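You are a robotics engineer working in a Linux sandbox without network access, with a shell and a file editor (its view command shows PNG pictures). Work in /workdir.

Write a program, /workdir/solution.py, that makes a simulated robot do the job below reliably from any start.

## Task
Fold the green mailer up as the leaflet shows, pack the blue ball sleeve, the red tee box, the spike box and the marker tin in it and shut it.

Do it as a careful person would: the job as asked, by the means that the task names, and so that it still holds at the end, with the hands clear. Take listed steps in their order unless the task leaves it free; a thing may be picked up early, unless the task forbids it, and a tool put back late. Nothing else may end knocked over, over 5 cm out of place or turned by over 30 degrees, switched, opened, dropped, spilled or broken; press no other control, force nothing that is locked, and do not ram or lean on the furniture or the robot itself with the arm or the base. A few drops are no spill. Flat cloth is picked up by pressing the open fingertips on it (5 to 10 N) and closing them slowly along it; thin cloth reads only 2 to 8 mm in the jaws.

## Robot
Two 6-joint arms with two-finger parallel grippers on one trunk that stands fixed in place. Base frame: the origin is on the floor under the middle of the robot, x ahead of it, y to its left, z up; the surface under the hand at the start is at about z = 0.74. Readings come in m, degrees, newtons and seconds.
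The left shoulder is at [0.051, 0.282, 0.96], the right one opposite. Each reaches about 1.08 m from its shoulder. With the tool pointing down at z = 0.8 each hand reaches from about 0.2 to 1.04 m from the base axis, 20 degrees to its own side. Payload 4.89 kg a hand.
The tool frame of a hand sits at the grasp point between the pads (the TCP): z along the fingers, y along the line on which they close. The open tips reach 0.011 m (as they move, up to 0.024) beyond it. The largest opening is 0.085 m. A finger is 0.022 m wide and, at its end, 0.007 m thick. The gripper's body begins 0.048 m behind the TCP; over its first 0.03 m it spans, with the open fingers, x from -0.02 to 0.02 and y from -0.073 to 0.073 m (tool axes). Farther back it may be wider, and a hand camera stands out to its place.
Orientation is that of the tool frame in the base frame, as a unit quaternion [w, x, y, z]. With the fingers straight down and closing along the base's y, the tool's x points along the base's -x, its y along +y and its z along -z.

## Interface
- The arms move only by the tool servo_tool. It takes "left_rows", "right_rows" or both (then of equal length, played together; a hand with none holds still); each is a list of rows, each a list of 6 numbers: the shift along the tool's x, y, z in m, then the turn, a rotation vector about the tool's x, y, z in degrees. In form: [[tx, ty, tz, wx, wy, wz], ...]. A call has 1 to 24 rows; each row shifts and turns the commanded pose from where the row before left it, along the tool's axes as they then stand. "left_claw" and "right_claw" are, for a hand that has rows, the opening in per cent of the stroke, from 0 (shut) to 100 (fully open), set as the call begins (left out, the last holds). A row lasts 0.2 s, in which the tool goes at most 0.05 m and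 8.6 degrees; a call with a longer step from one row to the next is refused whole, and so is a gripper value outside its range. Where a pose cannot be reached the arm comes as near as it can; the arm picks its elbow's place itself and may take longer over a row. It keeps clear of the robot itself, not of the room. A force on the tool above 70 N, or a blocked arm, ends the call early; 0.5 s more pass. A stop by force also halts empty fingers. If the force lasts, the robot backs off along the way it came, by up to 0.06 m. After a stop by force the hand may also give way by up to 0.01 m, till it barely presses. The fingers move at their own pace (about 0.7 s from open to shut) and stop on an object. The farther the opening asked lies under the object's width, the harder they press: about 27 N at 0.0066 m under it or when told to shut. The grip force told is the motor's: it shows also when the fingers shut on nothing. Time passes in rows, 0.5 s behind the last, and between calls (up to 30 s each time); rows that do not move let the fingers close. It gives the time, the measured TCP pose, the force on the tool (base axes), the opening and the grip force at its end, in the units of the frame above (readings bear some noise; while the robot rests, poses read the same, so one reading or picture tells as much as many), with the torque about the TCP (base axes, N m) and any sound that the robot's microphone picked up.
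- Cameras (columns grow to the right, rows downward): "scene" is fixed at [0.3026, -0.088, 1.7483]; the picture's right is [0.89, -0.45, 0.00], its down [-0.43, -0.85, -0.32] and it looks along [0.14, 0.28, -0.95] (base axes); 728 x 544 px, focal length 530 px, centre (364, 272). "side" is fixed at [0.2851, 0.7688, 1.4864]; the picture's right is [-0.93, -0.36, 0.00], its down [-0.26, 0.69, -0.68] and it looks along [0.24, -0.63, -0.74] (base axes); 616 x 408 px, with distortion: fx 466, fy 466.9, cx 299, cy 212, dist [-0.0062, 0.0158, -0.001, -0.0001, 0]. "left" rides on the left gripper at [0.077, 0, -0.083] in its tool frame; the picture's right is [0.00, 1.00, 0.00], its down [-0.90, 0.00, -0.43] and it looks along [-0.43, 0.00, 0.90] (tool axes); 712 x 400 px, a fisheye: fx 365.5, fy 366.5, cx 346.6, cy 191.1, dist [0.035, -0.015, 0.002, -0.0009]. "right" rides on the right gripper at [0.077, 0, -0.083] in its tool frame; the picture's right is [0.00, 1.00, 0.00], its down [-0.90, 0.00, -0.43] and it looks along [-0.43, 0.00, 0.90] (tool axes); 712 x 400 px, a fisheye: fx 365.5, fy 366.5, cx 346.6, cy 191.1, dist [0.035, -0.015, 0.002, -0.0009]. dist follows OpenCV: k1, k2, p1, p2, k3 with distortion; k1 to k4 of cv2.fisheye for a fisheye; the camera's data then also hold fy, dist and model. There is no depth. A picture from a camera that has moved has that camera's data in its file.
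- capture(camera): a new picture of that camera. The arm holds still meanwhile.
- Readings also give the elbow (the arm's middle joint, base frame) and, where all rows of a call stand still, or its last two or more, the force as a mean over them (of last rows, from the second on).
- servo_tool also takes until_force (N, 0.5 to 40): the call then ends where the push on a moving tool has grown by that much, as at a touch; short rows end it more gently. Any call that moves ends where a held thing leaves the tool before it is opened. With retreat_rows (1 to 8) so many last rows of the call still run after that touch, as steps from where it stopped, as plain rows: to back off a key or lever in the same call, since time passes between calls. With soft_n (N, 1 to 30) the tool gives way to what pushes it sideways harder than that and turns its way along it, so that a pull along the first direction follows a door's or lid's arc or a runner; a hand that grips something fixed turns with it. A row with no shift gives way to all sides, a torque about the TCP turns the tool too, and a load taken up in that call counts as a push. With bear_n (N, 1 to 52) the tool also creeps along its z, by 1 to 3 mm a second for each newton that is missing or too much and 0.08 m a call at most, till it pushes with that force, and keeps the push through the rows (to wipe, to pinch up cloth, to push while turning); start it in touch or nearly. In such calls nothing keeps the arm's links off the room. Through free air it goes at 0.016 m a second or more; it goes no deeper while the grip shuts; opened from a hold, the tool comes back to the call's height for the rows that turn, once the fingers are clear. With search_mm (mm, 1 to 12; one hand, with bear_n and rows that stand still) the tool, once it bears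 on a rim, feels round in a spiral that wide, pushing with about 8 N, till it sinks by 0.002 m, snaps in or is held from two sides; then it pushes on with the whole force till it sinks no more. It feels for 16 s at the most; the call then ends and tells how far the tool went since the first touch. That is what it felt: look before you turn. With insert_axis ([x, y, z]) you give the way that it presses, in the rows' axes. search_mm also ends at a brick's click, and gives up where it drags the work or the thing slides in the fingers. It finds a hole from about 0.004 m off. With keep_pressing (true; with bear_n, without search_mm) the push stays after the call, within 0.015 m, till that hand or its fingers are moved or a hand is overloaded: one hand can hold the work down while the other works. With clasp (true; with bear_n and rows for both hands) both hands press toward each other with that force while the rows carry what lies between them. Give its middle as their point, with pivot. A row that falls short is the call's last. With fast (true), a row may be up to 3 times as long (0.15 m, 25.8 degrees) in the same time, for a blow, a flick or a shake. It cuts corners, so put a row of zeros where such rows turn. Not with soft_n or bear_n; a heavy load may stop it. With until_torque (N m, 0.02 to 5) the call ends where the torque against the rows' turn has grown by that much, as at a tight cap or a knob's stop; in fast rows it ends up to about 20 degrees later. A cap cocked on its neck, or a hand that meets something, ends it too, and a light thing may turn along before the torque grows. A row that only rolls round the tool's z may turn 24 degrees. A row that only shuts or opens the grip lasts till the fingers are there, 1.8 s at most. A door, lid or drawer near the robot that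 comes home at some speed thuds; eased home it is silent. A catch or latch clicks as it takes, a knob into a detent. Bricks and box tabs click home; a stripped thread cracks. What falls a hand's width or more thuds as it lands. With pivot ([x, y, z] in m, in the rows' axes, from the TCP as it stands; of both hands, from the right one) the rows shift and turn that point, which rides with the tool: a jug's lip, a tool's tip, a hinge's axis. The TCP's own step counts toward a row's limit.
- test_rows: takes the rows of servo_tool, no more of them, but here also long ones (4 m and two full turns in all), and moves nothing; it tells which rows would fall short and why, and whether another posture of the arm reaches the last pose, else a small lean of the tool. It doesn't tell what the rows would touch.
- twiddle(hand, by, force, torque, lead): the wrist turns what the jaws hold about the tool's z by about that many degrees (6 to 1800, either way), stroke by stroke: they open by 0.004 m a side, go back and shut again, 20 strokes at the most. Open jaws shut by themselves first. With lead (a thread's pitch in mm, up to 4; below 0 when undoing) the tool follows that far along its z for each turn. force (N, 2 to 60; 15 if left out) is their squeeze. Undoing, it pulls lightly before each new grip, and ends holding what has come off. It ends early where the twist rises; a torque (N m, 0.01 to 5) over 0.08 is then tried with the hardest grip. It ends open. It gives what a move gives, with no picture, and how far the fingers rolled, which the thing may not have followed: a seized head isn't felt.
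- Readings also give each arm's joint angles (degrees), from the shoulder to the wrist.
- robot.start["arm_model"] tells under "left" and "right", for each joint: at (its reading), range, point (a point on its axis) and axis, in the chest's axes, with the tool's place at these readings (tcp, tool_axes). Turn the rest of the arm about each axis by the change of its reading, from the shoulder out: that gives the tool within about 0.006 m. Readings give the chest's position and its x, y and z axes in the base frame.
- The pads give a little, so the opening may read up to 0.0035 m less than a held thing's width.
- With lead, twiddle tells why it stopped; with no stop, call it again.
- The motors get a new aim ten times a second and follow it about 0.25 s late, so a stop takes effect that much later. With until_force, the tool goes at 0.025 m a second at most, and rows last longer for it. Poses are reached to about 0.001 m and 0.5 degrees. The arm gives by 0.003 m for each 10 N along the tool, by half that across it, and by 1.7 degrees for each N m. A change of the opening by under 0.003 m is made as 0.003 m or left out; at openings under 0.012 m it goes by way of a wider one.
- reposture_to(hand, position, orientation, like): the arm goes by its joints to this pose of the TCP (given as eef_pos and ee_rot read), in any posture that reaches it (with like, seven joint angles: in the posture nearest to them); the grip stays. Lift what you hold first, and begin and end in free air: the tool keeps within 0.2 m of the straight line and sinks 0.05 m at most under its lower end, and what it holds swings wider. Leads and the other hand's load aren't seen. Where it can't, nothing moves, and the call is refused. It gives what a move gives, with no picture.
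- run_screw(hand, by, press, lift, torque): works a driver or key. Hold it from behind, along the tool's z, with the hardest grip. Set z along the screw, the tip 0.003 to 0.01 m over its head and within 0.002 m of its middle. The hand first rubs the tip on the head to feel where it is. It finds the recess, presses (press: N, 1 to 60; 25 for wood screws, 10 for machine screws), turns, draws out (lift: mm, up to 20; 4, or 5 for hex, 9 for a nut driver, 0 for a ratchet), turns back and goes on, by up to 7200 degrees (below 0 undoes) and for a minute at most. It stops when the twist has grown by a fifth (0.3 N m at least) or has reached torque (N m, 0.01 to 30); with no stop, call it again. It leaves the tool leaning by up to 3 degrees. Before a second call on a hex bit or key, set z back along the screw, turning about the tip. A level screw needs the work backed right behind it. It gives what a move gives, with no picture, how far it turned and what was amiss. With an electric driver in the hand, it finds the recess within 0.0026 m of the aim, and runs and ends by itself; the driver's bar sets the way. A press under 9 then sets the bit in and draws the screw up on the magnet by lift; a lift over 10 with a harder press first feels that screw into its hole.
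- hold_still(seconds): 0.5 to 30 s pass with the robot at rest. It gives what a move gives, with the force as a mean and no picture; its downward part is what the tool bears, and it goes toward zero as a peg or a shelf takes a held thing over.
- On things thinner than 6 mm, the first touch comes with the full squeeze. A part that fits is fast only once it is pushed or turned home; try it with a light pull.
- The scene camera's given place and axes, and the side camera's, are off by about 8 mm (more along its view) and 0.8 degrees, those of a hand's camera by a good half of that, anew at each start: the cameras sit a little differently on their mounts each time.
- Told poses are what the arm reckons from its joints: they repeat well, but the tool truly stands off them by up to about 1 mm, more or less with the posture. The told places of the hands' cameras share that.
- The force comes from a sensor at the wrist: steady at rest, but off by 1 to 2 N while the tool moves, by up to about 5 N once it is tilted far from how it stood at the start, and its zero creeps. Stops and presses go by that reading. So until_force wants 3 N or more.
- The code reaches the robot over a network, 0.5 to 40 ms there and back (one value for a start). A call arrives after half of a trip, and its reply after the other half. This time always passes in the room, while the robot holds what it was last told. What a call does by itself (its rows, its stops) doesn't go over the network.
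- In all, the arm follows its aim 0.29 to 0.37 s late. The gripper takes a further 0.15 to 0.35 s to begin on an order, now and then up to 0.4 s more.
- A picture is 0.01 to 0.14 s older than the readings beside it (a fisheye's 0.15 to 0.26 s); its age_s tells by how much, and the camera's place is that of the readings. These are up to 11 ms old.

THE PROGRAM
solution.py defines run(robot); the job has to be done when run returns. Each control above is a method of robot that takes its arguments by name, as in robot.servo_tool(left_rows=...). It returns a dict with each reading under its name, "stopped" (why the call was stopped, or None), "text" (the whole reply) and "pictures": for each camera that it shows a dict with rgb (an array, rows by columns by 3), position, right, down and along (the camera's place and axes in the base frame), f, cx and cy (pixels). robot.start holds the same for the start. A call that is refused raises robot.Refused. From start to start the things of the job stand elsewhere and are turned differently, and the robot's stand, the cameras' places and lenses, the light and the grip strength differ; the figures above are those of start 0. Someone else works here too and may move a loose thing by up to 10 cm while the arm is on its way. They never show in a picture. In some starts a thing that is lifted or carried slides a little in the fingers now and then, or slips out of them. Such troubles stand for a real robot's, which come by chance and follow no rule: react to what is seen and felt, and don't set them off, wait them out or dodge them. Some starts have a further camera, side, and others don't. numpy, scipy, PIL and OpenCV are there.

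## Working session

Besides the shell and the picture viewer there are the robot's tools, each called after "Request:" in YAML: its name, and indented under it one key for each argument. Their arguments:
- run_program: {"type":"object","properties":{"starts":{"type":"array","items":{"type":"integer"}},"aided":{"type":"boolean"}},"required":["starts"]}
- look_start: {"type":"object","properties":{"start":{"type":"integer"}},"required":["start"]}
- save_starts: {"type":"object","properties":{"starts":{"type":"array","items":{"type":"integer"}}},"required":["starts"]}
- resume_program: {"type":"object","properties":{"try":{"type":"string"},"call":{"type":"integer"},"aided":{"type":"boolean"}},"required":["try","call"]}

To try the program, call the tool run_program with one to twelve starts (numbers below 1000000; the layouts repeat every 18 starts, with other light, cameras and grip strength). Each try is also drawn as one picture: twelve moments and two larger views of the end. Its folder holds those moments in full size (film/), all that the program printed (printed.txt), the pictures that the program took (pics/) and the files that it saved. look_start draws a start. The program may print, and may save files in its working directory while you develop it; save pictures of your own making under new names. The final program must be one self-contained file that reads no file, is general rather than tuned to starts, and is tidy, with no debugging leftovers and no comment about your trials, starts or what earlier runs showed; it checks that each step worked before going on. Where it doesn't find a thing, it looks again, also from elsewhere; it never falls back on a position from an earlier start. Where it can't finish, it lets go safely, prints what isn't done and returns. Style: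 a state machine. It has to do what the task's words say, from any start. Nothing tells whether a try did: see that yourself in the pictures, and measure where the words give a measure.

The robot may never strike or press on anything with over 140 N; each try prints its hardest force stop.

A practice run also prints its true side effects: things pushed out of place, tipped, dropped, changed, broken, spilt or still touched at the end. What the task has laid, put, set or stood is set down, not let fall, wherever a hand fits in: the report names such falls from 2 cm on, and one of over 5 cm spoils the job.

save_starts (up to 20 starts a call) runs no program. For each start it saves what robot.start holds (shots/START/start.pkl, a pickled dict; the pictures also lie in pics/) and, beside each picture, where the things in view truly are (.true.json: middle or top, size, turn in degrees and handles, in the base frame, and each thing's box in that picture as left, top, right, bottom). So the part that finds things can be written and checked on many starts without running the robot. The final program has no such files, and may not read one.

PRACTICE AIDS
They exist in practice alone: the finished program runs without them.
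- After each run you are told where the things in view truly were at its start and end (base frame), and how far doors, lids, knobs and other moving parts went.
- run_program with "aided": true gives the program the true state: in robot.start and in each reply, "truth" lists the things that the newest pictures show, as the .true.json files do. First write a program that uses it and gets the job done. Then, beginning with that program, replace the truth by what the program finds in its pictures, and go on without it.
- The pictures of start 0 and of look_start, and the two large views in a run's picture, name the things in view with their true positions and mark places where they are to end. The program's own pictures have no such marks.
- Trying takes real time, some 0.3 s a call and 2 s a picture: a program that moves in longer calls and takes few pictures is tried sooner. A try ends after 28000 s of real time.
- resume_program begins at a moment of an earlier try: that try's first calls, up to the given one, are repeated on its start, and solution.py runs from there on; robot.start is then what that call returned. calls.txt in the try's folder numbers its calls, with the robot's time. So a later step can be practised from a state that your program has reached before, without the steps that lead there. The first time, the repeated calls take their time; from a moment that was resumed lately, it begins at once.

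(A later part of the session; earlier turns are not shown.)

```bash
cd /workdir; cat src/p7*.py src/p8*.py; cat dev/shim.py; cat dev/mk.sh dev/sum.sh
```

```text
# ------------------------------------------------------------------ where on the table to work

class Rehearsal(Folder):
    """Goes through steps without the robot and collects the poses that they ask of the hands."""

    def __init__(self, actions, folds, far_hand=LEFT):
        self.mailer, self.frame, self.reading = Mailer(0, 0, 0, dict(folds)), np.eye(4), {"t": 0}
        self.aims = {side: mirrored(side, WATCH) for side in HAND}
        self.holds, self.far_hand, self.kept = dict.fromkeys(HAND), far_hand, []
        for action in actions:
            action(self)
        self.poses = {side: np.array([aims[side] for aims in self.kept]) for side in HAND}

    def play(self, rows, openings, options):
        if not self.kept:
            self.kept.append({**self.aims, **rows[-1]})
            rows = rows[-1:]
        for row in rows:
            self.aims = {**self.aims, **row}
            wrists = [apply(aims[side], (60, 0, -250)) for side in HAND for aims in (self.aims, self.kept[-1])]
            if max(np.linalg.norm(np.diff(wrists, axis=0)[::2], axis=1)) > (12 if row is rows[-1] else 45):
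                self.kept.append(self.aims)

    def look(self, expected=None):
        self.mailer.folds.update(expected or {})

    def tools(self):
        return self.aims

    def opening(self, side):
        return 0.0

    def force(self, side):
        return np.zeros(3)

    def ignore(self, *arguments):
        pass

    require = wait = carry = pick = ignore


def hand_margins(table, frame, poses):
    """The least spare reach, gap between the arms and gap to things on the table over these poses."""
    tools = {side: frame @ poses[side] for side in HAND}
    (left, radii, left_spare), (right, _, right_spare) = (arm_shape(side, tools[side]) for side in (LEFT, RIGHT))
    squares = (left ** 2).sum(-1)[:, :, None] + (right ** 2).sum(-1)[:, None] - 2 * left @ right.transpose(0, 2, 1)
    apart = (np.sqrt(squares.min(0)) - radii[:, None] - radii).min()
    both = np.concatenate(list(tools.values()))
    spheres = HAND_SPHERES[:, :3] @ both[:, :3, :3].transpose(0, 2, 1) + both[:, None, :3, 3]
    return min(left_spare.min(), right_spare.min()), apart, (table.clearance(spheres) - HAND_SPHERES[:, 3]).min()


def shortfall(margins, wanted):
    """A cost that grows slowly as margins fall below those wanted, and fast once they are used up."""
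    return float((np.maximum(0, np.subtract(wanted, margins)) ** 2 + 10 * np.minimum(0, margins) ** 2).sum())


def best_place(table, mailer, work, carrying):
    """The place where the rehearsed work fits best: (cost there, cost of staying, mailer there).

    `carrying` is the rehearsal of how the hands take hold of the mailer to slide it.
    """
    card = np.vstack([apply(frame, EDGES[name][0][::3]) for name, frame in panel_frames(mailer.folds).items()])
    pressed = [(u, v, 0) for u, v in rectangle(-200, 200, -45, 45)]
    here = min(5, table.clearance(apply(mailer.frame, card)).min())

    def cost(step):
        frame = mailer.changed(("x", "y", "yaw"), step).frame
        total = shortfall([*hand_margins(table, frame, work.poses), table.clearance(apply(frame, card)).min(),
                           table.support(apply(frame, pressed)).min()], [28, 10, 25, 22, 15])
        if any(step):
            frames = [blend(mailer.frame, frame, share) for share in (0, 0.25, 0.5, 0.75, 1)]
            margins = np.min([hand_margins(table, between, carrying.poses) for between in frames[::2]], axis=0)
            passing = min(table.clearance(apply(between, card)).min() for between in frames) - here
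            total += 60 + shortfall([*margins, passing], [12, 0, 8, 0])
        return total + 0.004 * (step[0] ** 2 + step[1] ** 2) + 0.04 * step[2] ** 2

    steps = [(x, y, wrapped(yaw - mailer.yaw))
             for x in range(-120, 121, 60) for y in range(-120, 121, 60) for yaw in (-135, -112, -90)]
    simplex = np.vstack([np.zeros(3), np.diag([25, 25, 8])])
    found = min((minimize(cost, start, method="Nelder-Mead", options={"initial_simplex": start + simplex, "maxfev": 70})
                 for start in sorted(steps, key=cost)[:2]), key=lambda result: result.fun)
    return found.fun, cost((0, 0, 0)), mailer.changed(("x", "y", "yaw"), found.x)
# ------------------------------------------------------------------ the job

ASIDE = tip_at((480, 0, 330), attitude(0, 30, 0), FULL_OPENING)
OVERHEAD = tip_at((140, 0, 190), attitude(-80, 8, 0), FULL_OPENING)
CAMERAS = ("scene", "left", "right")
PRIZES = (SLEEVE, SPIKES, TIN, TEES)
WELL_SEEN, SURE_MATCH = 0.55, 0.93


class Job(Folder):
    """Adds what takes eyes: finding things, choosing where to work, picking, and getting out of trouble."""

    def __init__(self, robot):
        super().__init__(robot)
        self.mounts, self.places, self.made = {}, {}, set()
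        self.mailer, self.table, self.board, self.carried = Mailer(450, 35, -90), None, None, None

    def views(self, cameras=CAMERAS):
        self.wait(0.5)
        tools = self.tools()
        for side in HAND:
            free = not self.holds[side] and np.linalg.norm(self.force(side)) < 4
            if free and np.linalg.norm((tools[side] - self.aims[side])[:3, 3]) > 2:
                self.aims[side] = tools[side]
        return [View(camera, self.robot.capture(camera=camera)["pictures"][camera], tools, self.mounts)
                for camera in cameras]

    def views_from(self, frame, tool):
        """Pictures with both hands at that pose of a frame on the table."""
        self.follow({side: [frame @ mirrored(side, tool)] for side in HAND}, dict.fromkeys(HAND, FULL_OPENING))
        return self.views()

    def survey(self):
        """Find the flat blank, true the cameras up on it, and chart what else is on the table."""
        self.mounts.clear()
        aside = self.views_from(on_table(450, 35, -90), ASIDE)
        mailer, seen, _ = fit_mailer(aside[:1], search_mailer(aside[0], Mailer(0, 0, 0), range(0, 360, 10)))
        self.require(seen > WELL_SEEN, "the mailer is not to be seen")
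        self.frame = on_table(np.clip(mailer.x, 440, 650), mailer.y, -90)
        views = aside + self.views_from(self.frame, WATCH) + self.views_from(self.frame, OVERHEAD)
        mailer, _, _ = fit_mailer([view for view in views if view.camera != "scene"], mailer, reaches=(50, 30, 14))
        self.mailer, seen, _ = fit_mailer(views, mailer, cameras=CAMERAS, reaches=(30, 14, 8, 4, 3, 3))
        self.require(seen > 0.7, "the pictures of the mailer do not agree")
        self.frame = self.mailer.frame
        self.chart(aside[0])

    def chart(self, view):
        found = [find_thing([view], replace(prize, x=600, y=0), 500) for prize in PRIZES if prize.name not in self.made]
        found = [prize for prize, match in found if match > SURE_MATCH]
        if self.board is None:
            self.require(found, "no prize is to be seen")
            x, y = np.median([(prize.x, prize.y) for prize in found], axis=0)
            self.board, _ = find_thing([view], replace(BOARD, x=x, y=y), 120)
        self.places = {prize.name: find_thing([view], prize, 12, self.board)[0] for prize in found}
        self.table = Table(view, self.mailer, [self.board, *self.places.values()])

    def loose_folds(self):
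        """The folds that have been bent and that no latched wall fixes."""
        latched = [hand for hand in HAND.values() if self.fold(f"{hand} outer") > 82]
        return [name for name in self.mailer.folds if name in ("lid", "tuck", "left wing", "right wing")
                or not (len(latched) == 2 or name.split()[0] in latched)]

    def sight(self, views, mailer, doubted):
        """The mailer as the views show it, starting from a guess in which the doubted folds may be far off."""
        doubts = {**dict.fromkeys(self.loose_folds(), 3), **dict.fromkeys(doubted, 12)}
        mailer, _, _ = fit_mailer(views, mailer, doubts, reaches=(14, 8))
        return fit_mailer(views, scan_folds(views, mailer, doubted), doubts)[:2]

    def look(self, expected=None):
        """Bring the mailer's place and folds up to date; `expected` are the folds that should have changed."""
        expected = expected or {}
        guess = replace(self.mailer, folds={**self.mailer.folds, **expected})
        views = self.views()
        mailer, seen = self.sight(views, guess, expected)
        if seen < WELL_SEEN:
            other = search_mailer(views[0], guess, range(-40, 41, 8))
            mailer, seen = max((mailer, seen), self.sight(views, other, expected), key=lambda pair: pair[1])
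        self.require(seen > 0.3, "the mailer is not to be seen")
        self.mailer, self.frame = mailer, mailer.frame
        self.require(np.hypot(mailer.x - guess.x, mailer.y - guess.y) < 25, "the mailer has been moved")

    def make_room(self, states, far_hands, carries):
        """Slide the mailer to where the arms have room for these states, unless they have it already."""
        actions = [STATES[state].action for state in states if not STATES[state].done(self, state)]
        for _ in range(3):
            plans = []
            for far_hand in far_hands:
                work = Rehearsal(actions, self.mailer.folds, far_hand)
                for carry in carries:
                    carrying = Rehearsal([lambda hands: carry(hands, None)], self.mailer.folds)
                    there, here, goal = best_place(self.table, self.mailer, work, carrying)
                    handicap = 300 if far_hand == RIGHT else 0
                    plans += [(here + handicap - 100, far_hand, None, None), (there + handicap, far_hand, carry, goal)]
            _, self.far_hand, carry, goal = min(plans, key=lambda plan: plan[0])
            if carry is None:
                return
            carry(self, goal)

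    def place_blank(self):
        self.make_room(FIRST_FOLDS, (LEFT, RIGHT), [methodcall("cage", corner) for corner in (-1, 1)])

    def place_tray(self):
        self.make_room(LATER_STEPS, (LEFT,), [methodcall("slide", side) for side in HAND])

    def over(self, prize, height):
        """The pose for gripping the prize, with the fingertips at that height."""
        u, v, _ = apply(inverse(self.frame), (prize.x, prize.y, 0))
        camera = prize.yaw - self.mailer.yaw + PLACES[prize.name][1]
        camera = -90 if prize.is_round else wrapped(camera + 45, 180) - 45
        return tip_at((u, v, height), attitude(camera), grip_width(prize))

    def seek(self, prize):
        """Look for the prize all over the table, with the hands out of the way."""
        self.leave({side: [self.raised(side, 130)] for side in HAND})
        self.chart(self.views_from(on_table(450, 35, -90), ASIDE)[0])
        self.move({side: [WATCH] for side in HAND})
        self.require(prize.name in self.places, f"the {prize.name} is not to be seen")

    def pick(self, prize):
        if prize.name not in self.places:
            self.seek(prize)
        opening = grip_width(prize) + 18
        self.go(RIGHT, [self.raised(RIGHT, 118)] + [shifted(self.raised(RIGHT, 118), 200)] * int(self.tip(RIGHT)[0] < 150))
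        for _ in range(3):
            last = self.places.pop(prize.name)
            self.go(RIGHT, [self.over(last, 118)], opening)
            prize, match = find_thing(self.views(("scene", "right")), last, 115, self.board)
            self.require(match > SURE_MATCH, f"the {prize.name} is no longer there")
            self.places[prize.name] = prize
            if np.hypot(prize.x - last.x, prize.y - last.y) < 10:
                break
        top = prize.base + prize.height
        grip = self.over(prize, top - PLACES[prize.name][0])
        self.go(RIGHT, [self.over(prize, top + 25)])
        self.require(not self.go(RIGHT, [grip], step=10, until_force=6), f"the fingers land on the {prize.name}")
        self.grip(RIGHT, grip, grip_width(prize) - 1, grip_width(prize) - 8)
        self.carried = grip
        self.go(RIGHT, [shifted(grip, dz=30), self.over(prize, 118)], step=40)

    def put(self, prize):
        super().put(prize)
        self.carried = None

    def as_far_as_possible(self, side, tool, opening=None):
        with suppress(OutOfReach):
            self.go(side, [tool], opening)

    def let_go(self):
        """Put back what the hand carries, free both hands and take them out beside the mailer."""
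        if self.carried is not None and self.holds[RIGHT] and self.opening(RIGHT) > 30:
            height = shifted(self.carried, dz=110)
            self.go(RIGHT, [self.raised(RIGHT, 118), tip_at((200, -70, 118), self.aim(RIGHT)[:3, :3]), height])
            self.go(RIGHT, [shifted(self.carried, dz=-4)], step=10, until_force=4)
        self.carried = None
        for side in sorted(HAND, key=lambda side: self.holds[side] in SPOTS):
            if self.holds[side] == "grip":
                self.release(side, min(self.opening(side) + 22, FULL_OPENING))
            self.holds[side] = None
            if self.tip(side)[0] < 170 or self.tip(side)[2] < 150:
                self.as_far_as_possible(side, self.aim(side) @ pose(position=(0, 0, -45)))
                self.as_far_as_possible(side, self.raised(side, 280 if self.tip(side)[0] < 170 else 150))
                self.as_far_as_possible(side, shifted(self.aim(side), max(0, 205 - self.tip(side)[0])))
            self.as_far_as_possible(side, WATCH, FULL_OPENING)

    def recover(self, state):
        """After a failed step: get clear and see how things stand."""
        self.made -= {"place the blank", "place the tray"}
        if self.table is None:
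            return
        for action in (self.let_go, self.let_go, lambda: self.look({name: self.fold(name) for name in STATES[state].folds})):
            try:
                action()
            except Failed as trouble:
                print(f"while recovering: {trouble}")


def methodcall(name, *first):
    return lambda hands, *more: getattr(hands, name)(*first, *more)


@dataclass
class State:
    """An action, the folds that it bends, and the test that its result stands."""
    action: object
    folds: tuple = ()
    test: object = None
    once: bool = False

    def done(self, job, name):
        return (name in job.made or not self.once) and (self.test is None or self.test(job))


def bent(**least):
    return lambda job: all(job.fold(name.replace("_", " ")) > angle for name, angle in least.items())


def wall_states(side):
    hand = HAND[side]
    outer, rim, inner = folds = f"{hand} outer", f"{hand} rim", f"{hand} inner"
    return {f"lift the {hand} wall": State(methodcall("lift_wall", side), folds, lambda job: sum(map(job.fold, folds)) > 8),
            f"crease the {hand} wall": State(methodcall("crease_wall", side), folds,
                                             lambda job: job.fold(outer) > 25 and job.fold(rim) + job.fold(inner) > 55),
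            f"latch the {hand} wall": State(methodcall("latch_wall", side), folds, bent(**{outer: 82}))}


STATES = {
    "survey": State(methodcall("survey"), once=True),
    "place the blank": State(methodcall("place_blank"), test=lambda job: "place the blank" in job.made or job.fold("front") > 15),
    "crease the back": State(methodcall("crease_back"), ("tilt", "back", "front"), bent(back=12, front=15)),
    "raise the front wall": State(methodcall("raise_front"), ("front",), bent(front=68)),
    "raise the back wall": State(methodcall("raise_back"), ("back", "lid", "tuck"), bent(back=68)),
    "place the tray": State(methodcall("place_tray"), test=lambda job: "place the tray" in job.made or job.fold("lid") > 20),
    **{f"fold the {hand} {wall} ear": State(methodcall("fold_ear", side, wall), (f"{hand} {wall} ear",),
                                            bent(**{f"{hand} {wall} ear": 60}))
       for side, hand in HAND.items() for wall in ("back", "front")},
    "square the walls": State(methodcall("square_walls"), ("front", "back"), bent(front=78, back=78), once=True),
    **wall_states(RIGHT),
    **wall_states(LEFT),
    "open the lid": State(methodcall("open_lid"), ("lid", "tuck"),
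                          lambda job: job.fold("lid") < -12 or TEES.name in job.made and not 15 < job.fold("lid") < 78),
    SLEEVE.name: State(methodcall("pack", SLEEVE), once=True),
    "push the sleeve back": State(methodcall("nudge", (0, -39), (0, -1), 34), once=True),
    SPIKES.name: State(methodcall("pack", SPIKES), once=True),
    "push the spike box aside": State(methodcall("nudge", (28, -19), (-4, -19), 14), once=True),
    TIN.name: State(methodcall("pack", TIN), once=True),
    TEES.name: State(methodcall("pack", TEES), once=True),
    **{f"fold the {hand} wing": State(methodcall("fold_wing", side), (f"{hand} wing",), bent(**{f"{hand} wing": 75}))
       for side, hand in reversed(HAND.items())},
    "shut the lid": State(methodcall("shut_lid"), ("lid", "tuck"), bent(lid=78)),
    "seat the lid": State(methodcall("seat_lid"), ("lid",), bent(lid=84), once=True),
}
FIRST_FOLDS, LATER_STEPS = list(STATES)[2:5], list(STATES)[6:]
ATTEMPTS = 4


def work(job):
    """The state machine: the next state is always the first one whose result does not stand."""
    attempts = dict.fromkeys(STATES, 0)
    while waiting := [name for name, state in STATES.items() if not state.done(job, name)]:
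        name = waiting[0]
        attempts[name] += 1
        if attempts[name] > (ATTEMPTS if not name.startswith("place") else 30):
            job.recover(name)
            print("Not done:", "; ".join(waiting))
            return
        try:
            STATES[name].action(job)
            job.made.add(name)
            job.require(STATES[name].done(job, name), "it did not hold")
        except Failed as trouble:
            print(f"{name}: {trouble}")
            job.made.discard(name)
            job.recover(name)
    print("The mailer is folded, packed and shut.")


def run(robot):
    work(Job(robot))


# ================= dev shim =================
import os, pickle, builtins, time, traceback, glob
TN={'back wall':'back','front wall':'front','lid':'lid','tuck flap':'tuck'}
for _h in ('left','right'): TN.update({_h+' lid wing':_h+' wing',_h+' back ear':_h+' back ear',_h+' front ear':_h+' front ear',_h+' outer wall':_h+' outer',_h+' wall top':_h+' rim',_h+' inner wall':_h+' inner'})
PN={SLEEVE.name:'blue ball sleeve',TEES.name:'red tee box',SPIKES.name:'spike box',TIN.name:'marker tin'}
def short(n): return ''.join(w[0].upper() if w in('left','right') else w[:2] for w in n.split())
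def true_mailer(tr):
    t=tr['green mailer']; m=Mailer(t['centre'][0]*1000,t['centre'][1]*1000,t['yaw'],{v:tr['green mailer '+k]['now'] for k,v in TN.items() if 'green mailer '+k in tr})
    P=[];Q=[]
    for k,v in TN.items():
        if 'green mailer '+k in tr and ('wall' in k or k in('lid','tuck flap')) and 'pivot' in tr['green mailer '+k]:
            par,c,_,_=PANELS[v]; P.append((par,c)); Q.append(np.array(tr['green mailer '+k]['pivot'][:2])*1000)
    if P:
        F=panel_frames(m.folds); A=np.array([apply(F[par],[*c,0])[:2] for par,c in P]+[[0,0]]); B=np.array(Q+[[m.x,m.y]])
        ok=np.linalg.norm(apply(m.frame,np.c_[A,0*A[:,0]])[:,:2]-B,axis=1)<2.5
        A,B=A[ok],B[ok]
        if ok.sum()>3:
            a,b=A-A.mean(0),B-B.mean(0); yaw=np.degrees(np.arctan2((a[:,0]*b[:,1]-a[:,1]*b[:,0]).sum(),(a*b).sum()))
            c=B.mean(0)-turn((0,0,1),yaw)[:2,:2]@A.mean(0); m=Mailer(c[0],c[1],m.yaw+np.clip(wrapped(yaw-m.yaw),-.5,.5),m.folds)
    return m
def log(*a):
    with open('log.txt','a') as f: builtins.print(*a,file=f)
def print(*a): log('!!',*a); builtins.print(*a)
def V(x): return '(%s)'%' '.join('%.1f'%v for v in x)
class Counting:
    def __init__(s,robot,n=0): s.r,s.n,s.start,s.Refused,s.truth=robot,n,robot.start,robot.Refused,{}; s.note(robot.start)
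    def note(s,r): s.now={t['name']:t for t in r.get('truth',[])}; s.truth.update(s.now)
    def __getattr__(s,k):
        def f(**kw):
            r=getattr(s.r,k)(**kw); s.n+=1; s.note(r); return r
        return f
class Dev(Job):
    last={}; nv=0; state=''; expected=None
    def line(s,tag,sides):
        r=s.robot; o=[]
        for k,v in TN.items():
            t=r.now.get('green mailer '+k)
            if t and abs(t['now']-s.last.get(v,0))>=2: o.append('%s=%.0f'%(short(v),t['now'])); s.last[v]=t['now']
        t=r.now.get('green mailer')
        if t:
            p=apply(inverse(s.frame),np.array(t['centre'])*1000); q='| %.0f %.0f %.0f y%.0f t%s'%(*p,wrapped(t['yaw']-np.degrees(np.arctan2(s.frame[1,0],s.frame[0,0]))),t.get('tilt'))
            o.append(q)
        x=[l[:170] for l in s.reading['text'].split('\n') if not l.startswith(('t:','left_','right_','chest','left joints','right joints','stops so'))]
        x=['(%s%.0f)'%(HAND[h][0],np.linalg.norm(s.force(h))) for h in HAND if h not in sides and np.linalg.norm(s.force(h))>2.5]+x
        log('#%d t%.0f'%(r.n,s.reading['t']),tag,*['%s%s F%s w%.1f'%(HAND[h][0].upper(),V(s.tip(h)),V(s.force(h)),s.opening(h)) for h in sides],*o,*x)
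    def caller(s):
        return '.'.join([f.name for f in traceback.extract_stack() if f.name not in('caller','play','follow','move','go','<lambda>','wait','line')][-1:])
    def play(s,rows,openings,options):
        try: return super().play(rows,openings,options)
        finally: s.line(s.caller(),list(rows[0]))
    def views(s,cameras=CAMERAS):
        vs=super().views(cameras); s.nv+=1; os.makedirs('d',exist_ok=True)
        pickle.dump(dict(state=s.state,call=s.robot.n,pics={v.camera:{**v.lens,'rgb':cv2.imencode('.png',v.lens['rgb'])[1]} for v in vs},tools=s.tools(),truth=dict(s.robot.truth),mounts=dict(s.mounts),
            mailer=(s.mailer.x,s.mailer.y,s.mailer.yaw,dict(s.mailer.folds)),expected=s.expected,holds=dict(s.holds)),open('d/%03d.pkl'%s.nv,'wb'))
        s.expected=None
        return vs
    def report(s,tag):
        if 'green mailer' not in s.robot.truth: log('  ',tag,'v%d'%s.nv,'%.0f %.0f %.1f'%(s.mailer.x,s.mailer.y,s.mailer.yaw),getattr(s,'seen',''),*['%s=%.0f'%(short(k),v) for k,v in s.mailer.folds.items()]); return
        t=true_mailer(s.robot.truth); m=s.mailer; d=apply(inverse(t.frame),[m.x,m.y,740])
        log('  ',tag,'v%d'%s.nv,'err',V([d[0],d[1],wrapped(m.yaw-t.yaw)]),getattr(s,'seen',''),*['%s=%.0f/%.0f'%(short(k),m.folds.get(k,0),v) for k,v in t.folds.items() if abs(v-m.folds.get(k,0))>5])
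        if TRUTH:
            s.mailer=Mailer(t.x,t.y,t.yaw,{k:t.folds.get(k,0) for k in m.folds}); s.frame=s.mailer.frame
    def sight(s,*a):
        r=super().sight(*a); s.seen='seen %.2f'%r[1]; return r
    def look(s,expected=None):
        s.expected=expected or {}
        try: super().look(expected)
        finally: s.report('LOOK')
    def chart(s,view):
        s.report('CHART'); super().chart(view); log('   mounts',{k:V(v) for k,v in s.mounts.items()},[(p.name,round(p.x),round(p.y),round(p.yaw),p.base) for p in [s.board,*s.places.values()]])
        np.savez_compressed('table.npz',inside=s.table.inside.astype(np.float16),room=s.table.room.astype(np.float16))
    def carry(s,goal): log('   CARRY to %.0f %.0f %.0f far %d'%(goal.x,goal.y,goal.yaw,s.far_hand)); super().carry(goal)
    def prize_line(s,tag,p):
        t=s.robot.truth.get(PN[p.name])
        if t: log('  ',tag,p.name,V(apply(inverse(s.frame),np.array(t['centre'])*1000)),'yaw',round(wrapped(t['yaw']-s.mailer.yaw,180)),'tilt',t.get('tilt'))
    def pick(s,p):
        super().pick(p); q=s.places[p.name]; log('   PICKED',p.name,V(apply(inverse(s.frame),(q.x,q.y,740))),round(wrapped(q.yaw-s.mailer.yaw,180)),q.base); s.prize_line('TRUE',p)
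    def put(s,p):
        super().put(p)
        if DUMP_PUT: s.views(('scene','right'))
        s.prize_line('PUT',p)
    def nudge(s,*a):
        super().nudge(*a)
        if DUMP_PUT: s.views(('scene','right'))
        for p in PRIZES:
            if p.name in s.made: s.prize_line('NUDGED',p)
    def save(s):
        pickle.dump(dict(n=s.robot.n,truth=s.robot.truth,aims=s.aims,holds=s.holds,frame=s.frame,mounts=s.mounts,made=s.made,far=s.far_hand,nv=s.nv,mailer=vars(s.mailer),
            places={k:vars(v) for k,v in s.places.items()},board=s.board and vars(s.board)),open('s%04d.pkl'%s.robot.n,'wb'))
    def load(s,d,n):
        q=pickle.load(open('%s/s%04d.pkl'%(d,n),'rb')); s.robot.n=n; s.robot.truth={**q['truth'],**s.robot.truth}
        s.aims,s.holds,s.frame,s.mounts,s.made,s.far_hand,s.nv=(q[k] for k in('aims','holds','frame','mounts','made','far','nv'))
        s.mailer=Mailer(**q['mailer']); s.places={k:Thing(**v) for k,v in q['places'].items()}; s.board=Thing(**q['board'])
        z=np.load(d+'/table.npz'); s.table=Table.__new__(Table); s.table.inside,s.table.room=z['inside'].astype(float),z['room'].astype(float)
        np.savez_compressed('table.npz',**z)
class Quit(BaseException): pass
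def run(robot):
    job=Dev(Counting(robot)); fails=[0]
    if RESUME: job.load(glob.glob('/workdir/runs/%s'%RESUME[0])[0],RESUME[1])
    def wrap(name,action):
        def f(h):
            if h is job:
                job.state=name; log('=====',name,'#%d'%job.robot.n,'t%.0f'%job.reading['t']); job.save()
                if name==STOP or fails[0]>=MAXFAIL: raise Quit
            action(h)
        return f
    for name,st in STATES.items(): st.action=wrap(name,st.action)
    rec=job.recover
    def recover(n): fails[0]+=1; log('===== RECOVER',n); rec(n)
    job.recover=recover
    try:
        if 'HOOK' in globals(): HOOK(job)
        work(job)
    except Quit: pass
    except Exception: log(traceback.format_exc()); raise
    log('END t%.0f'%job.reading['t'])
#!/bin/bash
# usage: mk.sh "TRUTH=1; STOP='x'" [extra files]
cd /workdir; o="$1"; shift
cat src/p[0-8]*.py dev/shim.py > solution.py; echo "TRUTH=0; STOP=None; MAXFAIL=99; RESUME=None; DUMP_PUT=0" >> solution.py; echo "$o" >> solution.py
for f in "$@"; do cat $f >> solution.py; done
python3 -m py_compile solution.py
#!/bin/bash
# short summary of runs: failures and ends
for d in /workdir/runs/$1_start*; do echo "== $(basename $d)"; awk '/^=====/{st=$0} /^!!/{print substr(st,7) " -> " substr($0,4,150)} /^END/{print substr(st,7) " " $0} /Traceback|Error/{print}' $d/log.txt; done
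```

```bash
cd /workdir; grep -n "def slide" -A42 src/p6_steps.py; cat src/p3*.py
```

```text
175:    def slide(self, side, goal):
176-        """Slide the mailer by its front wall."""
177-        wall = end_grip(25, -90, (2 * HALF_DEPTH, FRONT), (0, 90), 7)
178-        self.leave({each: [self.raised(each, 100)] for each in HAND})
179-        self.go(side, [shifted(wall, 120, -20, 80), shifted(wall, dz=80), wall], 50)
180-        self.grip(side, wall, CARD)
181-        self.carry(goal)
182-        self.release(side, 40)
183-        self.leave({side: [shifted(wall, dz=80), shifted(wall, 120, -20, 80)]})
184-        self.look()
185-
186-    def crease_back(self):
187-        """Bend the back crease from the front, where little force is needed, and stand the front wall up."""
188-        def grip(tilt, front):
189-            return end_grip(25, -90, (2 * HALF_DEPTH, FRONT), (tilt, front), 7)
190-
191-        hinge, length = (15, HALF_DEPTH), 2 * HALF_DEPTH + FRONT
192-        self.move({RIGHT: [self.hover("back wall", 100)], LEFT: [edge_pose(hinge, -90, (length + 10, 70))]},
193-                  dict.fromkeys(HAND, 0))
194-        self.look()
195-        self.hold(RIGHT, "back wall")
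196-        if self.fold("tilt") + self.fold("back") < 9:
197-            self.nick(LEFT, hinge, -90, length)
198-        self.scoop(LEFT, 25, -90, length, [(8, 10, 12), (25, 20, 20), (66, 20, 27)])
199-        self.grip(LEFT, grip(70, 0), CARD)
200-        self.wait(2)
201-        self.go(LEFT, sweep(grip, [(70, 0), (34, 56)], 6))
202-        self.holds[RIGHT] = None
203-        self.go(RIGHT, [shifted(self.aim(RIGHT), 30, 10, 40), shifted(self.aim(RIGHT), 110, -20, 130)])
204-        self.go(LEFT, sweep(grip, [(34, 56), (0, 90)], 5))
205-        self.hold(RIGHT, "floor")
206-        self.release(LEFT, 64)
207-        self.leave({LEFT: [shifted(self.aim(LEFT), dv=-22), shifted(self.aim(LEFT), 0, -22, 70)]})
208-        self.look({"tilt": 0, "back": 26, "front": 42})
209-
210-    def raise_front(self):
211-        def by_edge(angle, drop):
212-            return edge_pose(hinge, -90, along_chain([FRONT], [angle], off=CARD / 2)[0] - (0, drop))
213-
214-        def by_face(angle, along, lean):
215-            return edge_pose(hinge, -90, along_chain([FRONT], [angle], along, CARD / 2)[0], lean)
216-
217-        hinge = (30, -HALF_DEPTH)
# ------------------------------------------------------------------ pictures

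class View:
    """One picture, with its camera's model and the parts of it that the robot hides."""

    def __init__(self, camera, picture, tools, mounts):
        self.camera, self.lens, self.mounts = camera, picture, mounts
        self.told = pose(np.array([picture[axis] for axis in ("right", "down", "along")]).T,
                         1000 * np.array(picture["position"]))
        self.shape = picture["rgb"].shape[:2]
        self.rgb = self.balanced(picture["rgb"].astype(np.float32))
        red, green, blue = cv2.split(self.rgb)
        self.green = np.maximum(0, np.minimum(green - 0.6 * red - 0.4 * blue, green - red))
        self.hidden = self.robot_mask(tools)
        self.votes = (np.clip(self.green / 8, 0, 1.5) - 1) * (self.hidden == 0)

    @staticmethod
    def balanced(rgb):
        """The picture scaled so that the pale table is grey at 200."""
        pixels = rgb[::4, ::4].reshape(-1, 3)
        pale = pixels[pixels.min(1) > 0.72 * pixels.max(1)]
        pale = pale[pale.sum(1) >= 0.75 * np.percentile(pale.sum(1), 95)] if len(pale) > 200 else pixels
        return rgb * (200 / np.maximum(np.median(pale, 0), 30)).astype(np.float32)

    @property
    def frame(self):
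        fix = self.mounts.get(self.camera, np.zeros(6))
        return self.told @ pose(cv2.Rodrigues(np.radians(fix[3:]))[0], fix[:3])

    def project(self, points):
        x, y, z = np.moveaxis(apply(inverse(self.frame), points), -1, 0)
        model, k = self.lens.get("model"), self.lens.get("dist")
        if model == "fisheye":
            radius = np.hypot(x, y) + 1e-9
            angle = np.minimum(np.arctan2(radius, z), 1.6)
            scale = angle * np.polyval([*k[::-1], 1], angle ** 2) / radius
            a, b = x * scale, y * scale
        else:
            a, b = (np.clip(c / np.maximum(z, 1), -2, 2) for c in (x, y))
            if k is not None:
                square = a * a + b * b
                gain = np.polyval([k[4], k[1], k[0], 1], np.minimum(square, 1.5))
                a, b = (a * gain + 2 * k[2] * a * b + k[3] * (square + 2 * a * a),
                        b * gain + 2 * k[3] * a * b + k[2] * (square + 2 * b * b))
        return np.stack([self.lens["cx"] + self.lens["f"] * a,
                         self.lens["cy"] + self.lens.get("fy", self.lens["f"]) * b], -1)

    def robot_mask(self, tools):
        mask = np.zeros(self.shape, np.uint8)
        for side, tool in tools.items():
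            if self.camera == HAND[side]:
                dark = cv2.morphologyEx((self.rgb.max(2) < 62).astype(np.uint8), cv2.MORPH_OPEN, np.ones((5, 5)))
                mask |= cv2.dilate(dark & (self.green < 9), np.ones((15, 15)))
                continue
            centres, radii, _ = arm_shape(side, tool)
            centres, radii = np.vstack([centres, apply(tool, GRIPPER[:, :3])]), np.r_[radii * 1.2, GRIPPER[:, 3]]
            local = apply(inverse(self.frame), centres)
            for pixel, place, radius in zip(self.project(centres), local, radii):
                if place[2] > radius:
                    size = self.lens["f"] * radius * np.linalg.norm(place) / place[2] ** 2
                    size = size * (place[2] / np.linalg.norm(place)) ** 1.5 if self.camera in HAND.values() else size
                    cv2.circle(mask, (int(pixel[0]), int(pixel[1])), int(size) + 2, 1, -1)
        return mask

    def read(self, image, pixels, outside=0.0, order=1):
        return map_coordinates(image, [pixels[..., 1], pixels[..., 0]], order=order, cval=outside)

    def sees(self, pixels):
        return self.read(self.hidden, pixels, outside=1, order=0) == 0

    def silhouette(self, outlines):
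        mask = np.zeros(self.shape, np.uint8)
        for points in outlines:
            cv2.fillPoly(mask, [np.round(self.project(points) * 16).astype(np.int32)], 1, shift=4)
        return mask

    def normals(self, points, tangents, outward):
        """The pixels of points on an edge, and the edge's outward normals in the picture."""
        pixels = self.project(points)
        along = self.project(points + tangents) - pixels
        normals = along[:, ::-1] * (1, -1) / (np.linalg.norm(along, axis=1, keepdims=True) + 1e-9)
        spread = ((self.project(points + outward) - pixels) * normals).sum(1)
        return pixels, normals * np.sign(spread)[:, None], abs(spread)

    def find_edges(self, image, pixels, normals, reach, least):
        """How far along each normal the image drops to nearly nothing; NaN where it does not."""
        offsets = np.arange(-reach - 4, reach + 4.25, 0.5)
        profile = self.read(image, pixels[:, None] + offsets[:, None] * normals[:, None])
        smooth = cv2.blur(profile, (5, 1))
        inside, outside = smooth[:, 2:-14], smooth[:, 14:-2]
        drop = (inside - outside) * (outside < 0.45 * inside)
        best = (drop * (1 - 0.3 * abs(offsets[8:-8]) / reach)).argmax(1)
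        rows = np.arange(len(pixels))
        high, low = inside[rows, best], outside[rows, best]
        window = profile[rows[:, None], best[:, None] + np.arange(2, 15)]
        share = np.clip((window - low[:, None]) / np.maximum(high - low, 1e-3)[:, None], 0.15, 0.85)
        found = offsets[best + 2] - 0.25 + 0.5 * ((share - 0.15) / 0.7).sum(1)
        return np.where(drop[rows, best] > least, found, np.nan)


def solve(residuals, count, priors, scale):
    """One robust Gauss-Newton step for `count` unknowns: (step, its standard errors)."""
    error = residuals(np.zeros(count))
    jacobian = np.stack([(residuals(0.05 * unit) - error) / 0.05 for unit in np.eye(count)], 1)
    value, weight = priors
    step = np.zeros(count)
    for _ in range(6):
        trust = 1 / (1 + ((error + jacobian @ step) / scale) ** 2) ** 2 / PIXEL_NOISE ** 2
        normal = jacobian.T @ (trust[:, None] * jacobian) + np.diag(weight)
        step = -np.linalg.solve(normal, jacobian.T @ (trust * error) + weight * value)
    return step, np.sqrt(np.diag(np.linalg.inv(normal)))


PIXEL_NOISE = 1.5


# ------------------------------------------------------------------ finding the mailer

def facing_outlines(frames, eye):
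    """For each panel, the outline of its face toward the eye, in the panel's own coordinates."""
    return {name: EDGES[name][0] + (0, 0, CARD / 2 * np.sign(apply(inverse(frame), eye)[2]))
            for name, frame in frames.items()}


def match_outline(view, mailer, reach):
    """Pair the mailer's expected outline with green edges: (panels, points, pixels, normals, number sought)."""
    frames = mailer.frames()
    faces = facing_outlines(frames, view.frame[:3, 3])
    placed = {name: apply(frames[name], face) for name, face in faces.items()}
    mask = view.silhouette(placed.values())
    directions = [np.vstack([EDGES[name][k] @ frames[name][:3, :3].T for name in faces]) for k in (1, 2)]
    points = np.vstack(list(placed.values()))
    pixels, normals, spread = view.normals(points, *directions)
    keep = spread > 0.2 * view.lens["f"] / np.linalg.norm(points - view.frame[:3, 3], axis=1)
    for offset in (-4, 2, 5):
        probe = pixels + offset * normals
        keep &= view.sees(probe) & ((view.read(mask, probe, order=0) > 0) == (offset < 0))
    sought = np.flatnonzero(keep)
    offsets = view.find_edges(view.green, pixels[sought], normals[sought], reach, 9) if len(sought) else np.zeros(0)
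    found, offsets = sought[np.isfinite(offsets)], offsets[np.isfinite(offsets)]
    panels = np.repeat(np.arange(len(faces)), [len(face) for face in faces.values()])
    return (panels[found], np.vstack(list(faces.values()))[found],
            pixels[found] + offsets[:, None] * normals[found], normals[found], len(sought))


def fit_mailer(views, mailer, doubts=None, cameras=(), reaches=(14, 8, 4, 3)):
    """Fit the mailer's place, the folds in `doubts` (name: how far it may be off) and these cameras' mounts.

    Gives the mailer, the share of its expected outline that was seen, and the standard errors.
    """
    folds = doubts or {}
    names = ["x", "y", "yaw", *folds]
    mounts = views[0].mounts
    sigmas = np.r_[100, 100, 30, list(folds.values()), np.tile([6, 6, 8, 0.8, 0.8, 0.8], len(cameras))]
    total = np.r_[np.zeros(len(names)), *[mounts.get(camera, np.zeros(6)) for camera in cameras]]

    def moved(step):
        for index, camera in enumerate(cameras):
            mounts[camera] = (total + step)[len(names) + 6 * index:][:6]
        return mailer.changed(names, total + step)

    def residuals(step):
        frames = np.array(list(moved(step).frames().values()))
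        errors = []
        for view, (panels, points, pixels, normals, _) in zip(views, matches):
            placed = np.einsum("nij,nj->ni", frames[panels, :3, :3], points) + frames[panels, :3, 3]
            errors.append(((view.project(placed) - pixels) * normals).sum(1))
        return np.concatenate(errors)

    for reach in reaches:
        matches = [match_outline(view, moved(0), reach) for view in views]
        step, errors = solve(residuals, len(total), (total, 1 / sigmas ** 2), reach / 2)
        total = total + step
    seen = (abs(residuals(0)) < 2).sum() / max(60, sum(match[4] for match in matches))
    return moved(0), seen, dict(zip(names, errors))


def agreement(views, mailer):
    """The green pixels inside the mailer's expected silhouettes, less the others there."""
    outlines = [apply(frame, EDGES[name][0][::2]) for name, frame in mailer.frames().items()]
    return sum(view.votes[view.silhouette(outlines) > 0].sum() for view in views)


def scan_folds(views, mailer, names):
    """Try each of these folds through its whole range, and change it where the views clearly ask for that."""
    for name in 2 * list(names):
        trials = [mailer.changed([name], [angle - mailer.folds.get(name, 0)]) for angle in range(-50, 171, 10)]
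        gains = np.array([agreement(views, trial) for trial in trials]) - agreement(views, mailer)
        if gains.max() > 150:
            mailer = trials[gains.argmax()]
    return mailer


CELL = 4.0
GRID = np.stack(np.meshgrid(np.arange(40, 1300, CELL), np.arange(-760, 960, CELL), TABLE_Z, indexing="ij"), -1)[:, :, 0]


def cells(points):
    """(column, row) in the table's map."""
    return (np.asarray(points)[..., 1::-1] - GRID[0, 0, 1::-1]) / CELL


def search_mailer(view, mailer, turns):
    """The place where the mailer's shadow, cast from the camera and turned by any of `turns`, is greenest."""
    pixels, eye = view.project(GRID), view.frame[:3, 3]
    score = (np.clip(view.read(view.green, pixels) / 12, 0, 2) - 1) * view.sees(pixels)
    best = (-np.inf, mailer)
    for angle in turns:
        turned = mailer.changed(["yaw"], [angle])
        shadow = np.zeros((181, 181), np.uint8)
        for name, frame in turned.frames().items():
            points = apply(frame, [(u, v, 0) for u, v in PANELS[name][3]])
            points = eye + (points - eye) * (TABLE_Z - eye[2]) / (points[:, 2:] - eye[2])
            cv2.fillPoly(shadow, [np.round(cells(points) - cells([turned.x, turned.y]) + 90).astype(np.int32)], 1)
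        template = 2 * shadow.astype(np.float32) - cv2.dilate(shadow, np.ones((9, 9)))
        response = cv2.filter2D(score.astype(np.float32), -1, template, borderType=cv2.BORDER_CONSTANT)
        if response.max() > best[0]:
            x, y, _ = GRID[np.unravel_index(response.argmax(), response.shape)]
            best = (response.max(), Mailer(x, y, wrapped(turned.yaw), turned.folds))
    return best[1]
```

```bash
cd /workdir; cat src/p4*.py; cat dev/ld.py dev/sub.py; ls runs | tail -12
```

```text
# ------------------------------------------------------------------ finding the prizes

@dataclass(frozen=True)
class Thing:
    name: str
    length: float
    width: float
    height: float
    colour: str
    x: float = 0.0
    y: float = 0.0
    yaw: float = 0.0
    base: float = 0.0

    @property
    def is_round(self):
        return self.length == self.width

    def corners(self, level):
        """The outline at that height over the thing's foot, in the base frame."""
        if self.is_round:
            outline = [self.width / 2 * heading(angle) for angle in range(0, 360, 12)]
        else:
            outline = rectangle(-self.length / 2, self.length / 2, -self.width / 2, self.width / 2)
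        return apply(on_table(self.x, self.y, self.yaw), [(u, v, self.base + level) for u, v in outline])

    def resting_on(self, board):
        u, v, _ = apply(inverse(on_table(board.x, board.y, board.yaw)), (self.x, self.y, 0))
        return replace(self, base=board.height if abs(u) < board.length / 2 and abs(v) < board.width / 2 else 0.0)


SLEEVE = Thing("ball sleeve", 135, 46, 46, "blue")
TEES = Thing("tee box", 82, 40, 22, "red")
SPIKES = Thing("spike box", 56, 40, 26, "yellow")
TIN = Thing("marker tin", 48, 48, 20, "white")
BOARD = Thing("board", 220, 160, 9, "tan")


def likeness(rgb, colour):
    """From 0 to 1: how much each pixel has that colour, in light or in shade."""
    red, green, blue = cv2.split(rgb + 12)
    measure = {"blue": lambda: np.minimum(1 - red / blue - 0.25, 1 - green / blue - 0.1),
               "red": lambda: 1 - np.maximum(green, blue) / red - 0.32,
               "yellow": lambda: np.minimum(1 - blue / green - 0.36, green / red - 0.55),
               "tan": lambda: np.minimum(1 - blue / red - 0.14, 1.04 - green / red),
               "white": lambda: np.minimum(0.6 * (rgb.min(2) / (rgb.max(2) + 1) - 0.76), (green - 70) / 300)}[colour]()
    return np.clip(measure / 0.08, 0, 1)


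def edge_field(image, faint):
    """Each pixel's edge direction as (cos, sin) of the doubled angle, fading out for faint edges."""
    image = cv2.GaussianBlur(image, (0, 0), 0.9)
    across, down = (np.atleast_3d(cv2.Sobel(image, cv2.CV_32F, *order)) / 8 for order in ((1, 0), (0, 1)))
    power = (across ** 2 + down ** 2).sum(2) + faint ** 2
    return (across ** 2 - down ** 2).sum(2) / power, 2 * (across * down).sum(2) / power


def plan_view(view, grid):
    """The picture as it falls on a level grid of points, and which of them the camera sees."""
    pixels = view.project(grid).astype(np.float32)
    return cv2.remap(view.rgb, pixels, None, cv2.INTER_LINEAR, borderMode=cv2.BORDER_REPLICATE), view.sees(pixels)


def match_thing(views, thing, span, cell, turns):
    """The likeliest place within `span` of the thing's present one, and how well the best view shows it there."""
    half = round((np.hypot(thing.length, thing.width) / 2 + thing.height) / cell)
    offsets = cell * np.arange(-round(span / cell) - half, round(span / cell) + half + 1)
    top = TABLE_Z + thing.base + thing.height
    grid = np.stack(np.meshgrid(thing.x + offsets, thing.y + offsets, top, indexing="ij"), -1)[:, :, 0]

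    def drawn(points):
        mask = np.zeros((2 * half + 1, 2 * half + 1), np.uint8)
        corners = (points[:, 1::-1] - (thing.y, thing.x)) / cell + half
        cv2.fillConvexPoly(mask, cv2.convexHull(np.round(corners * 16).astype(np.int32)), 255, cv2.LINE_AA, 4)
        return mask.astype(np.float32) / 255

    layers = []
    for view in views:
        rgb, sees = plan_view(view, grid)
        layers.append([(layer * sees).astype(np.float32)
                       for layer in (likeness(rgb, thing.colour) - 0.4, *edge_field(rgb, 4 * np.sqrt(cell)))])
    best = (-np.inf, thing, 0)
    for angle in [0] if thing.is_round else turns:
        turned = replace(thing, yaw=wrapped(thing.yaw + angle, 180))
        face, foot = turned.corners(thing.height), turned.corners(0)
        rim = edge_field(drawn(face), 0.2)
        scores = []
        for view, images in zip(views, layers):
            eye = view.frame[:3, 3]
            body = drawn(np.vstack([face, eye + (foot - eye) * (top - eye[2]) / (foot[:, 2:] - eye[2])]))
            ring = cv2.dilate(body, np.ones((2 * round(5 / cell) + 1,) * 2)) - body
            templates = [body / body.sum() - ring / ring.sum(), *(part / np.hypot(*rim).sum() for part in rim)]
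            scores.append(sum(cv2.matchTemplate(*pair, cv2.TM_CCORR) for pair in zip(images, templates)))
        total = sum(scores)
        index = np.unravel_index(total.argmax(), total.shape)
        if total[index] > best[0]:
            x, y, _ = grid[index[0] + half, index[1] + half]
            best = (total[index], replace(turned, x=x, y=y), max(score[index] for score in scores))
    return best


def find_thing(views, thing, span, board=None):
    """The thing where the views show it within `span` of its present place, and how well they show it."""
    _, thing, _ = match_thing(views, thing, span, 3.0, range(0, 180, 10))
    thing = thing.resting_on(board) if board else thing
    return match_thing(views, thing, 12, 1.0, range(-10, 11, 2))[1:]


# ------------------------------------------------------------------ the table and what stands on it

def disc(diameter):
    return cv2.getStructuringElement(cv2.MORPH_ELLIPSE, (2 * round(diameter / CELL / 2) + 1,) * 2)


def charted(outlines):
    """The cells of the table's map under these convex outlines."""
    mask = np.zeros(GRID.shape[:2], np.uint8)
    for points in outlines:
        cv2.fillConvexPoly(mask, cv2.convexHull(np.round(cells(points)).astype(np.int32)), 1)
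    return mask


def signed_distance(inside, cell):
    return np.where(inside, distance_transform_edt(inside) - 0.5, 0.5 - distance_transform_edt(~inside)) * cell


class Table:
    """How far points lie inside the table's edge, and how far from the things on it."""

    VOXEL = 2 * CELL

    def __init__(self, view, mailer, things):
        outlines = [apply(frame, EDGES[name][0]) for name, frame in mailer.frames().items()]
        for thing in things:
            face, foot = thing.corners(thing.height), thing.corners(0)
            outlines.append(np.vstack([face, foot]))
        eye = view.frame[:3, 3]
        known = charted(eye + (points - eye) * (TABLE_Z - eye[2]) / (points[:, 2:] - eye[2]) for points in outlines)
        rgb, sees = plan_view(view, GRID)
        light = rgb.mean(2)
        plain = (rgb.min(2) > 0.8 * rgb.max(2)) & (light > 80)
        plain &= cv2.morphologyEx(light, cv2.MORPH_BLACKHAT, disc(24)) < 0.09 * light
        bare = cv2.morphologyEx((plain & sees) | cv2.dilate(known, disc(24)), cv2.MORPH_OPEN, disc(48))
        _, labels = cv2.connectedComponents(bare)
        column, row = np.round(cells((mailer.x, mailer.y))).astype(int)
        top = charted([GRID[labels == labels[row, column]]])
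        self.inside = signed_distance(top > 0, CELL)

        behind = apply(inverse(mailer.frame), GRID)[..., 1] > 200
        tall = sees & (bare == 0) & (likeness(rgb, "tan") < 0.5) & (behind | (top > 0))
        tall = cv2.morphologyEx(tall.astype(np.uint8), cv2.MORPH_OPEN, disc(24))
        distance = np.linalg.norm(GRID[..., :2] - (mailer.x, mailer.y), axis=-1)
        heights = tall * (10 + 2 * (distance - distance[tall > 0].min(initial=1e4)))
        for thing in things:
            heights = np.maximum(heights, charted([thing.corners(0)]) * (thing.base + thing.height))
        self.heights = heights
        solid = heights[::2, ::2, None] > np.arange(0, 400, self.VOXEL)
        self.room = signed_distance(~np.pad(solid, ((0, 0), (0, 0), (0, 12))), self.VOXEL)
        self.room[..., 0] = np.minimum(self.room[..., 0], signed_distance(~solid[..., 0], self.VOXEL))

    def support(self, points):
        return map_coordinates(self.inside, np.moveaxis(cells(points)[..., ::-1], -1, 0), order=1, mode="nearest")

    def clearance(self, points):
        index = np.moveaxis((points - GRID[0, 0]) / self.VOXEL, -1, 0)
        return map_coordinates(self.room, index, order=1, mode="nearest")


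import glob,pickle,json
exec(''.join(open(f).read() for f in sorted(glob.glob('/workdir/src/p[0-8]*.py'))))
exec(open('/workdir/dev/shim.py').read().split('def log(')[0])
def load(path):
    q=pickle.load(open(path,'rb'))
    q['views']=[View(c,{**p,'rgb':cv2.imdecode(p['rgb'],1)},q['tools'],q['mounts']) for c,p in q['pics'].items()]
    q['m']=Mailer(*q['mailer']); q['t']=true_mailer(q['truth']) if 'green mailer' in q['truth'] else None
    return q
def plan(v,frame,u0,u1,v0,v1,z,cell=.25):
    g=np.stack(np.meshgrid(np.arange(u0,u1,cell),np.arange(v1,v0,-cell),z),-1)[:,:,0]
    return np.clip(plan_view(v,apply(frame,g))[0],0,255).astype(np.uint8)
def save(path,im): cv2.imwrite(path,im[...,::-1])
def sub(f,a,b):
    f='/workdir/src/'+[x for x in __import__('os').listdir('/workdir/src') if x.startswith(f)][0] if len(f)==2 else f
    s=open(f).read(); assert s.count(a)==1,(f,a,s.count(a)); open(f,'w').write(s.replace(a,b))
def between(f,a,b,new):
    f='/workdir/src/'+[x for x in __import__('os').listdir('/workdir/src') if x.startswith(f)][0] if len(f)==2 else f
    s=open(f).read(); assert s.count(a)==1,(f,a,s.count(a)); i=s.index(a); j=s.index(b,i+1); open(f,'w').write(s[:i]+new+s[j:])
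060_start17
060_start6
061_start108
061_start109
061_start110
061_start111
061_start112
061_start113
061_start115
061_start116
061_start117
061_start118
```

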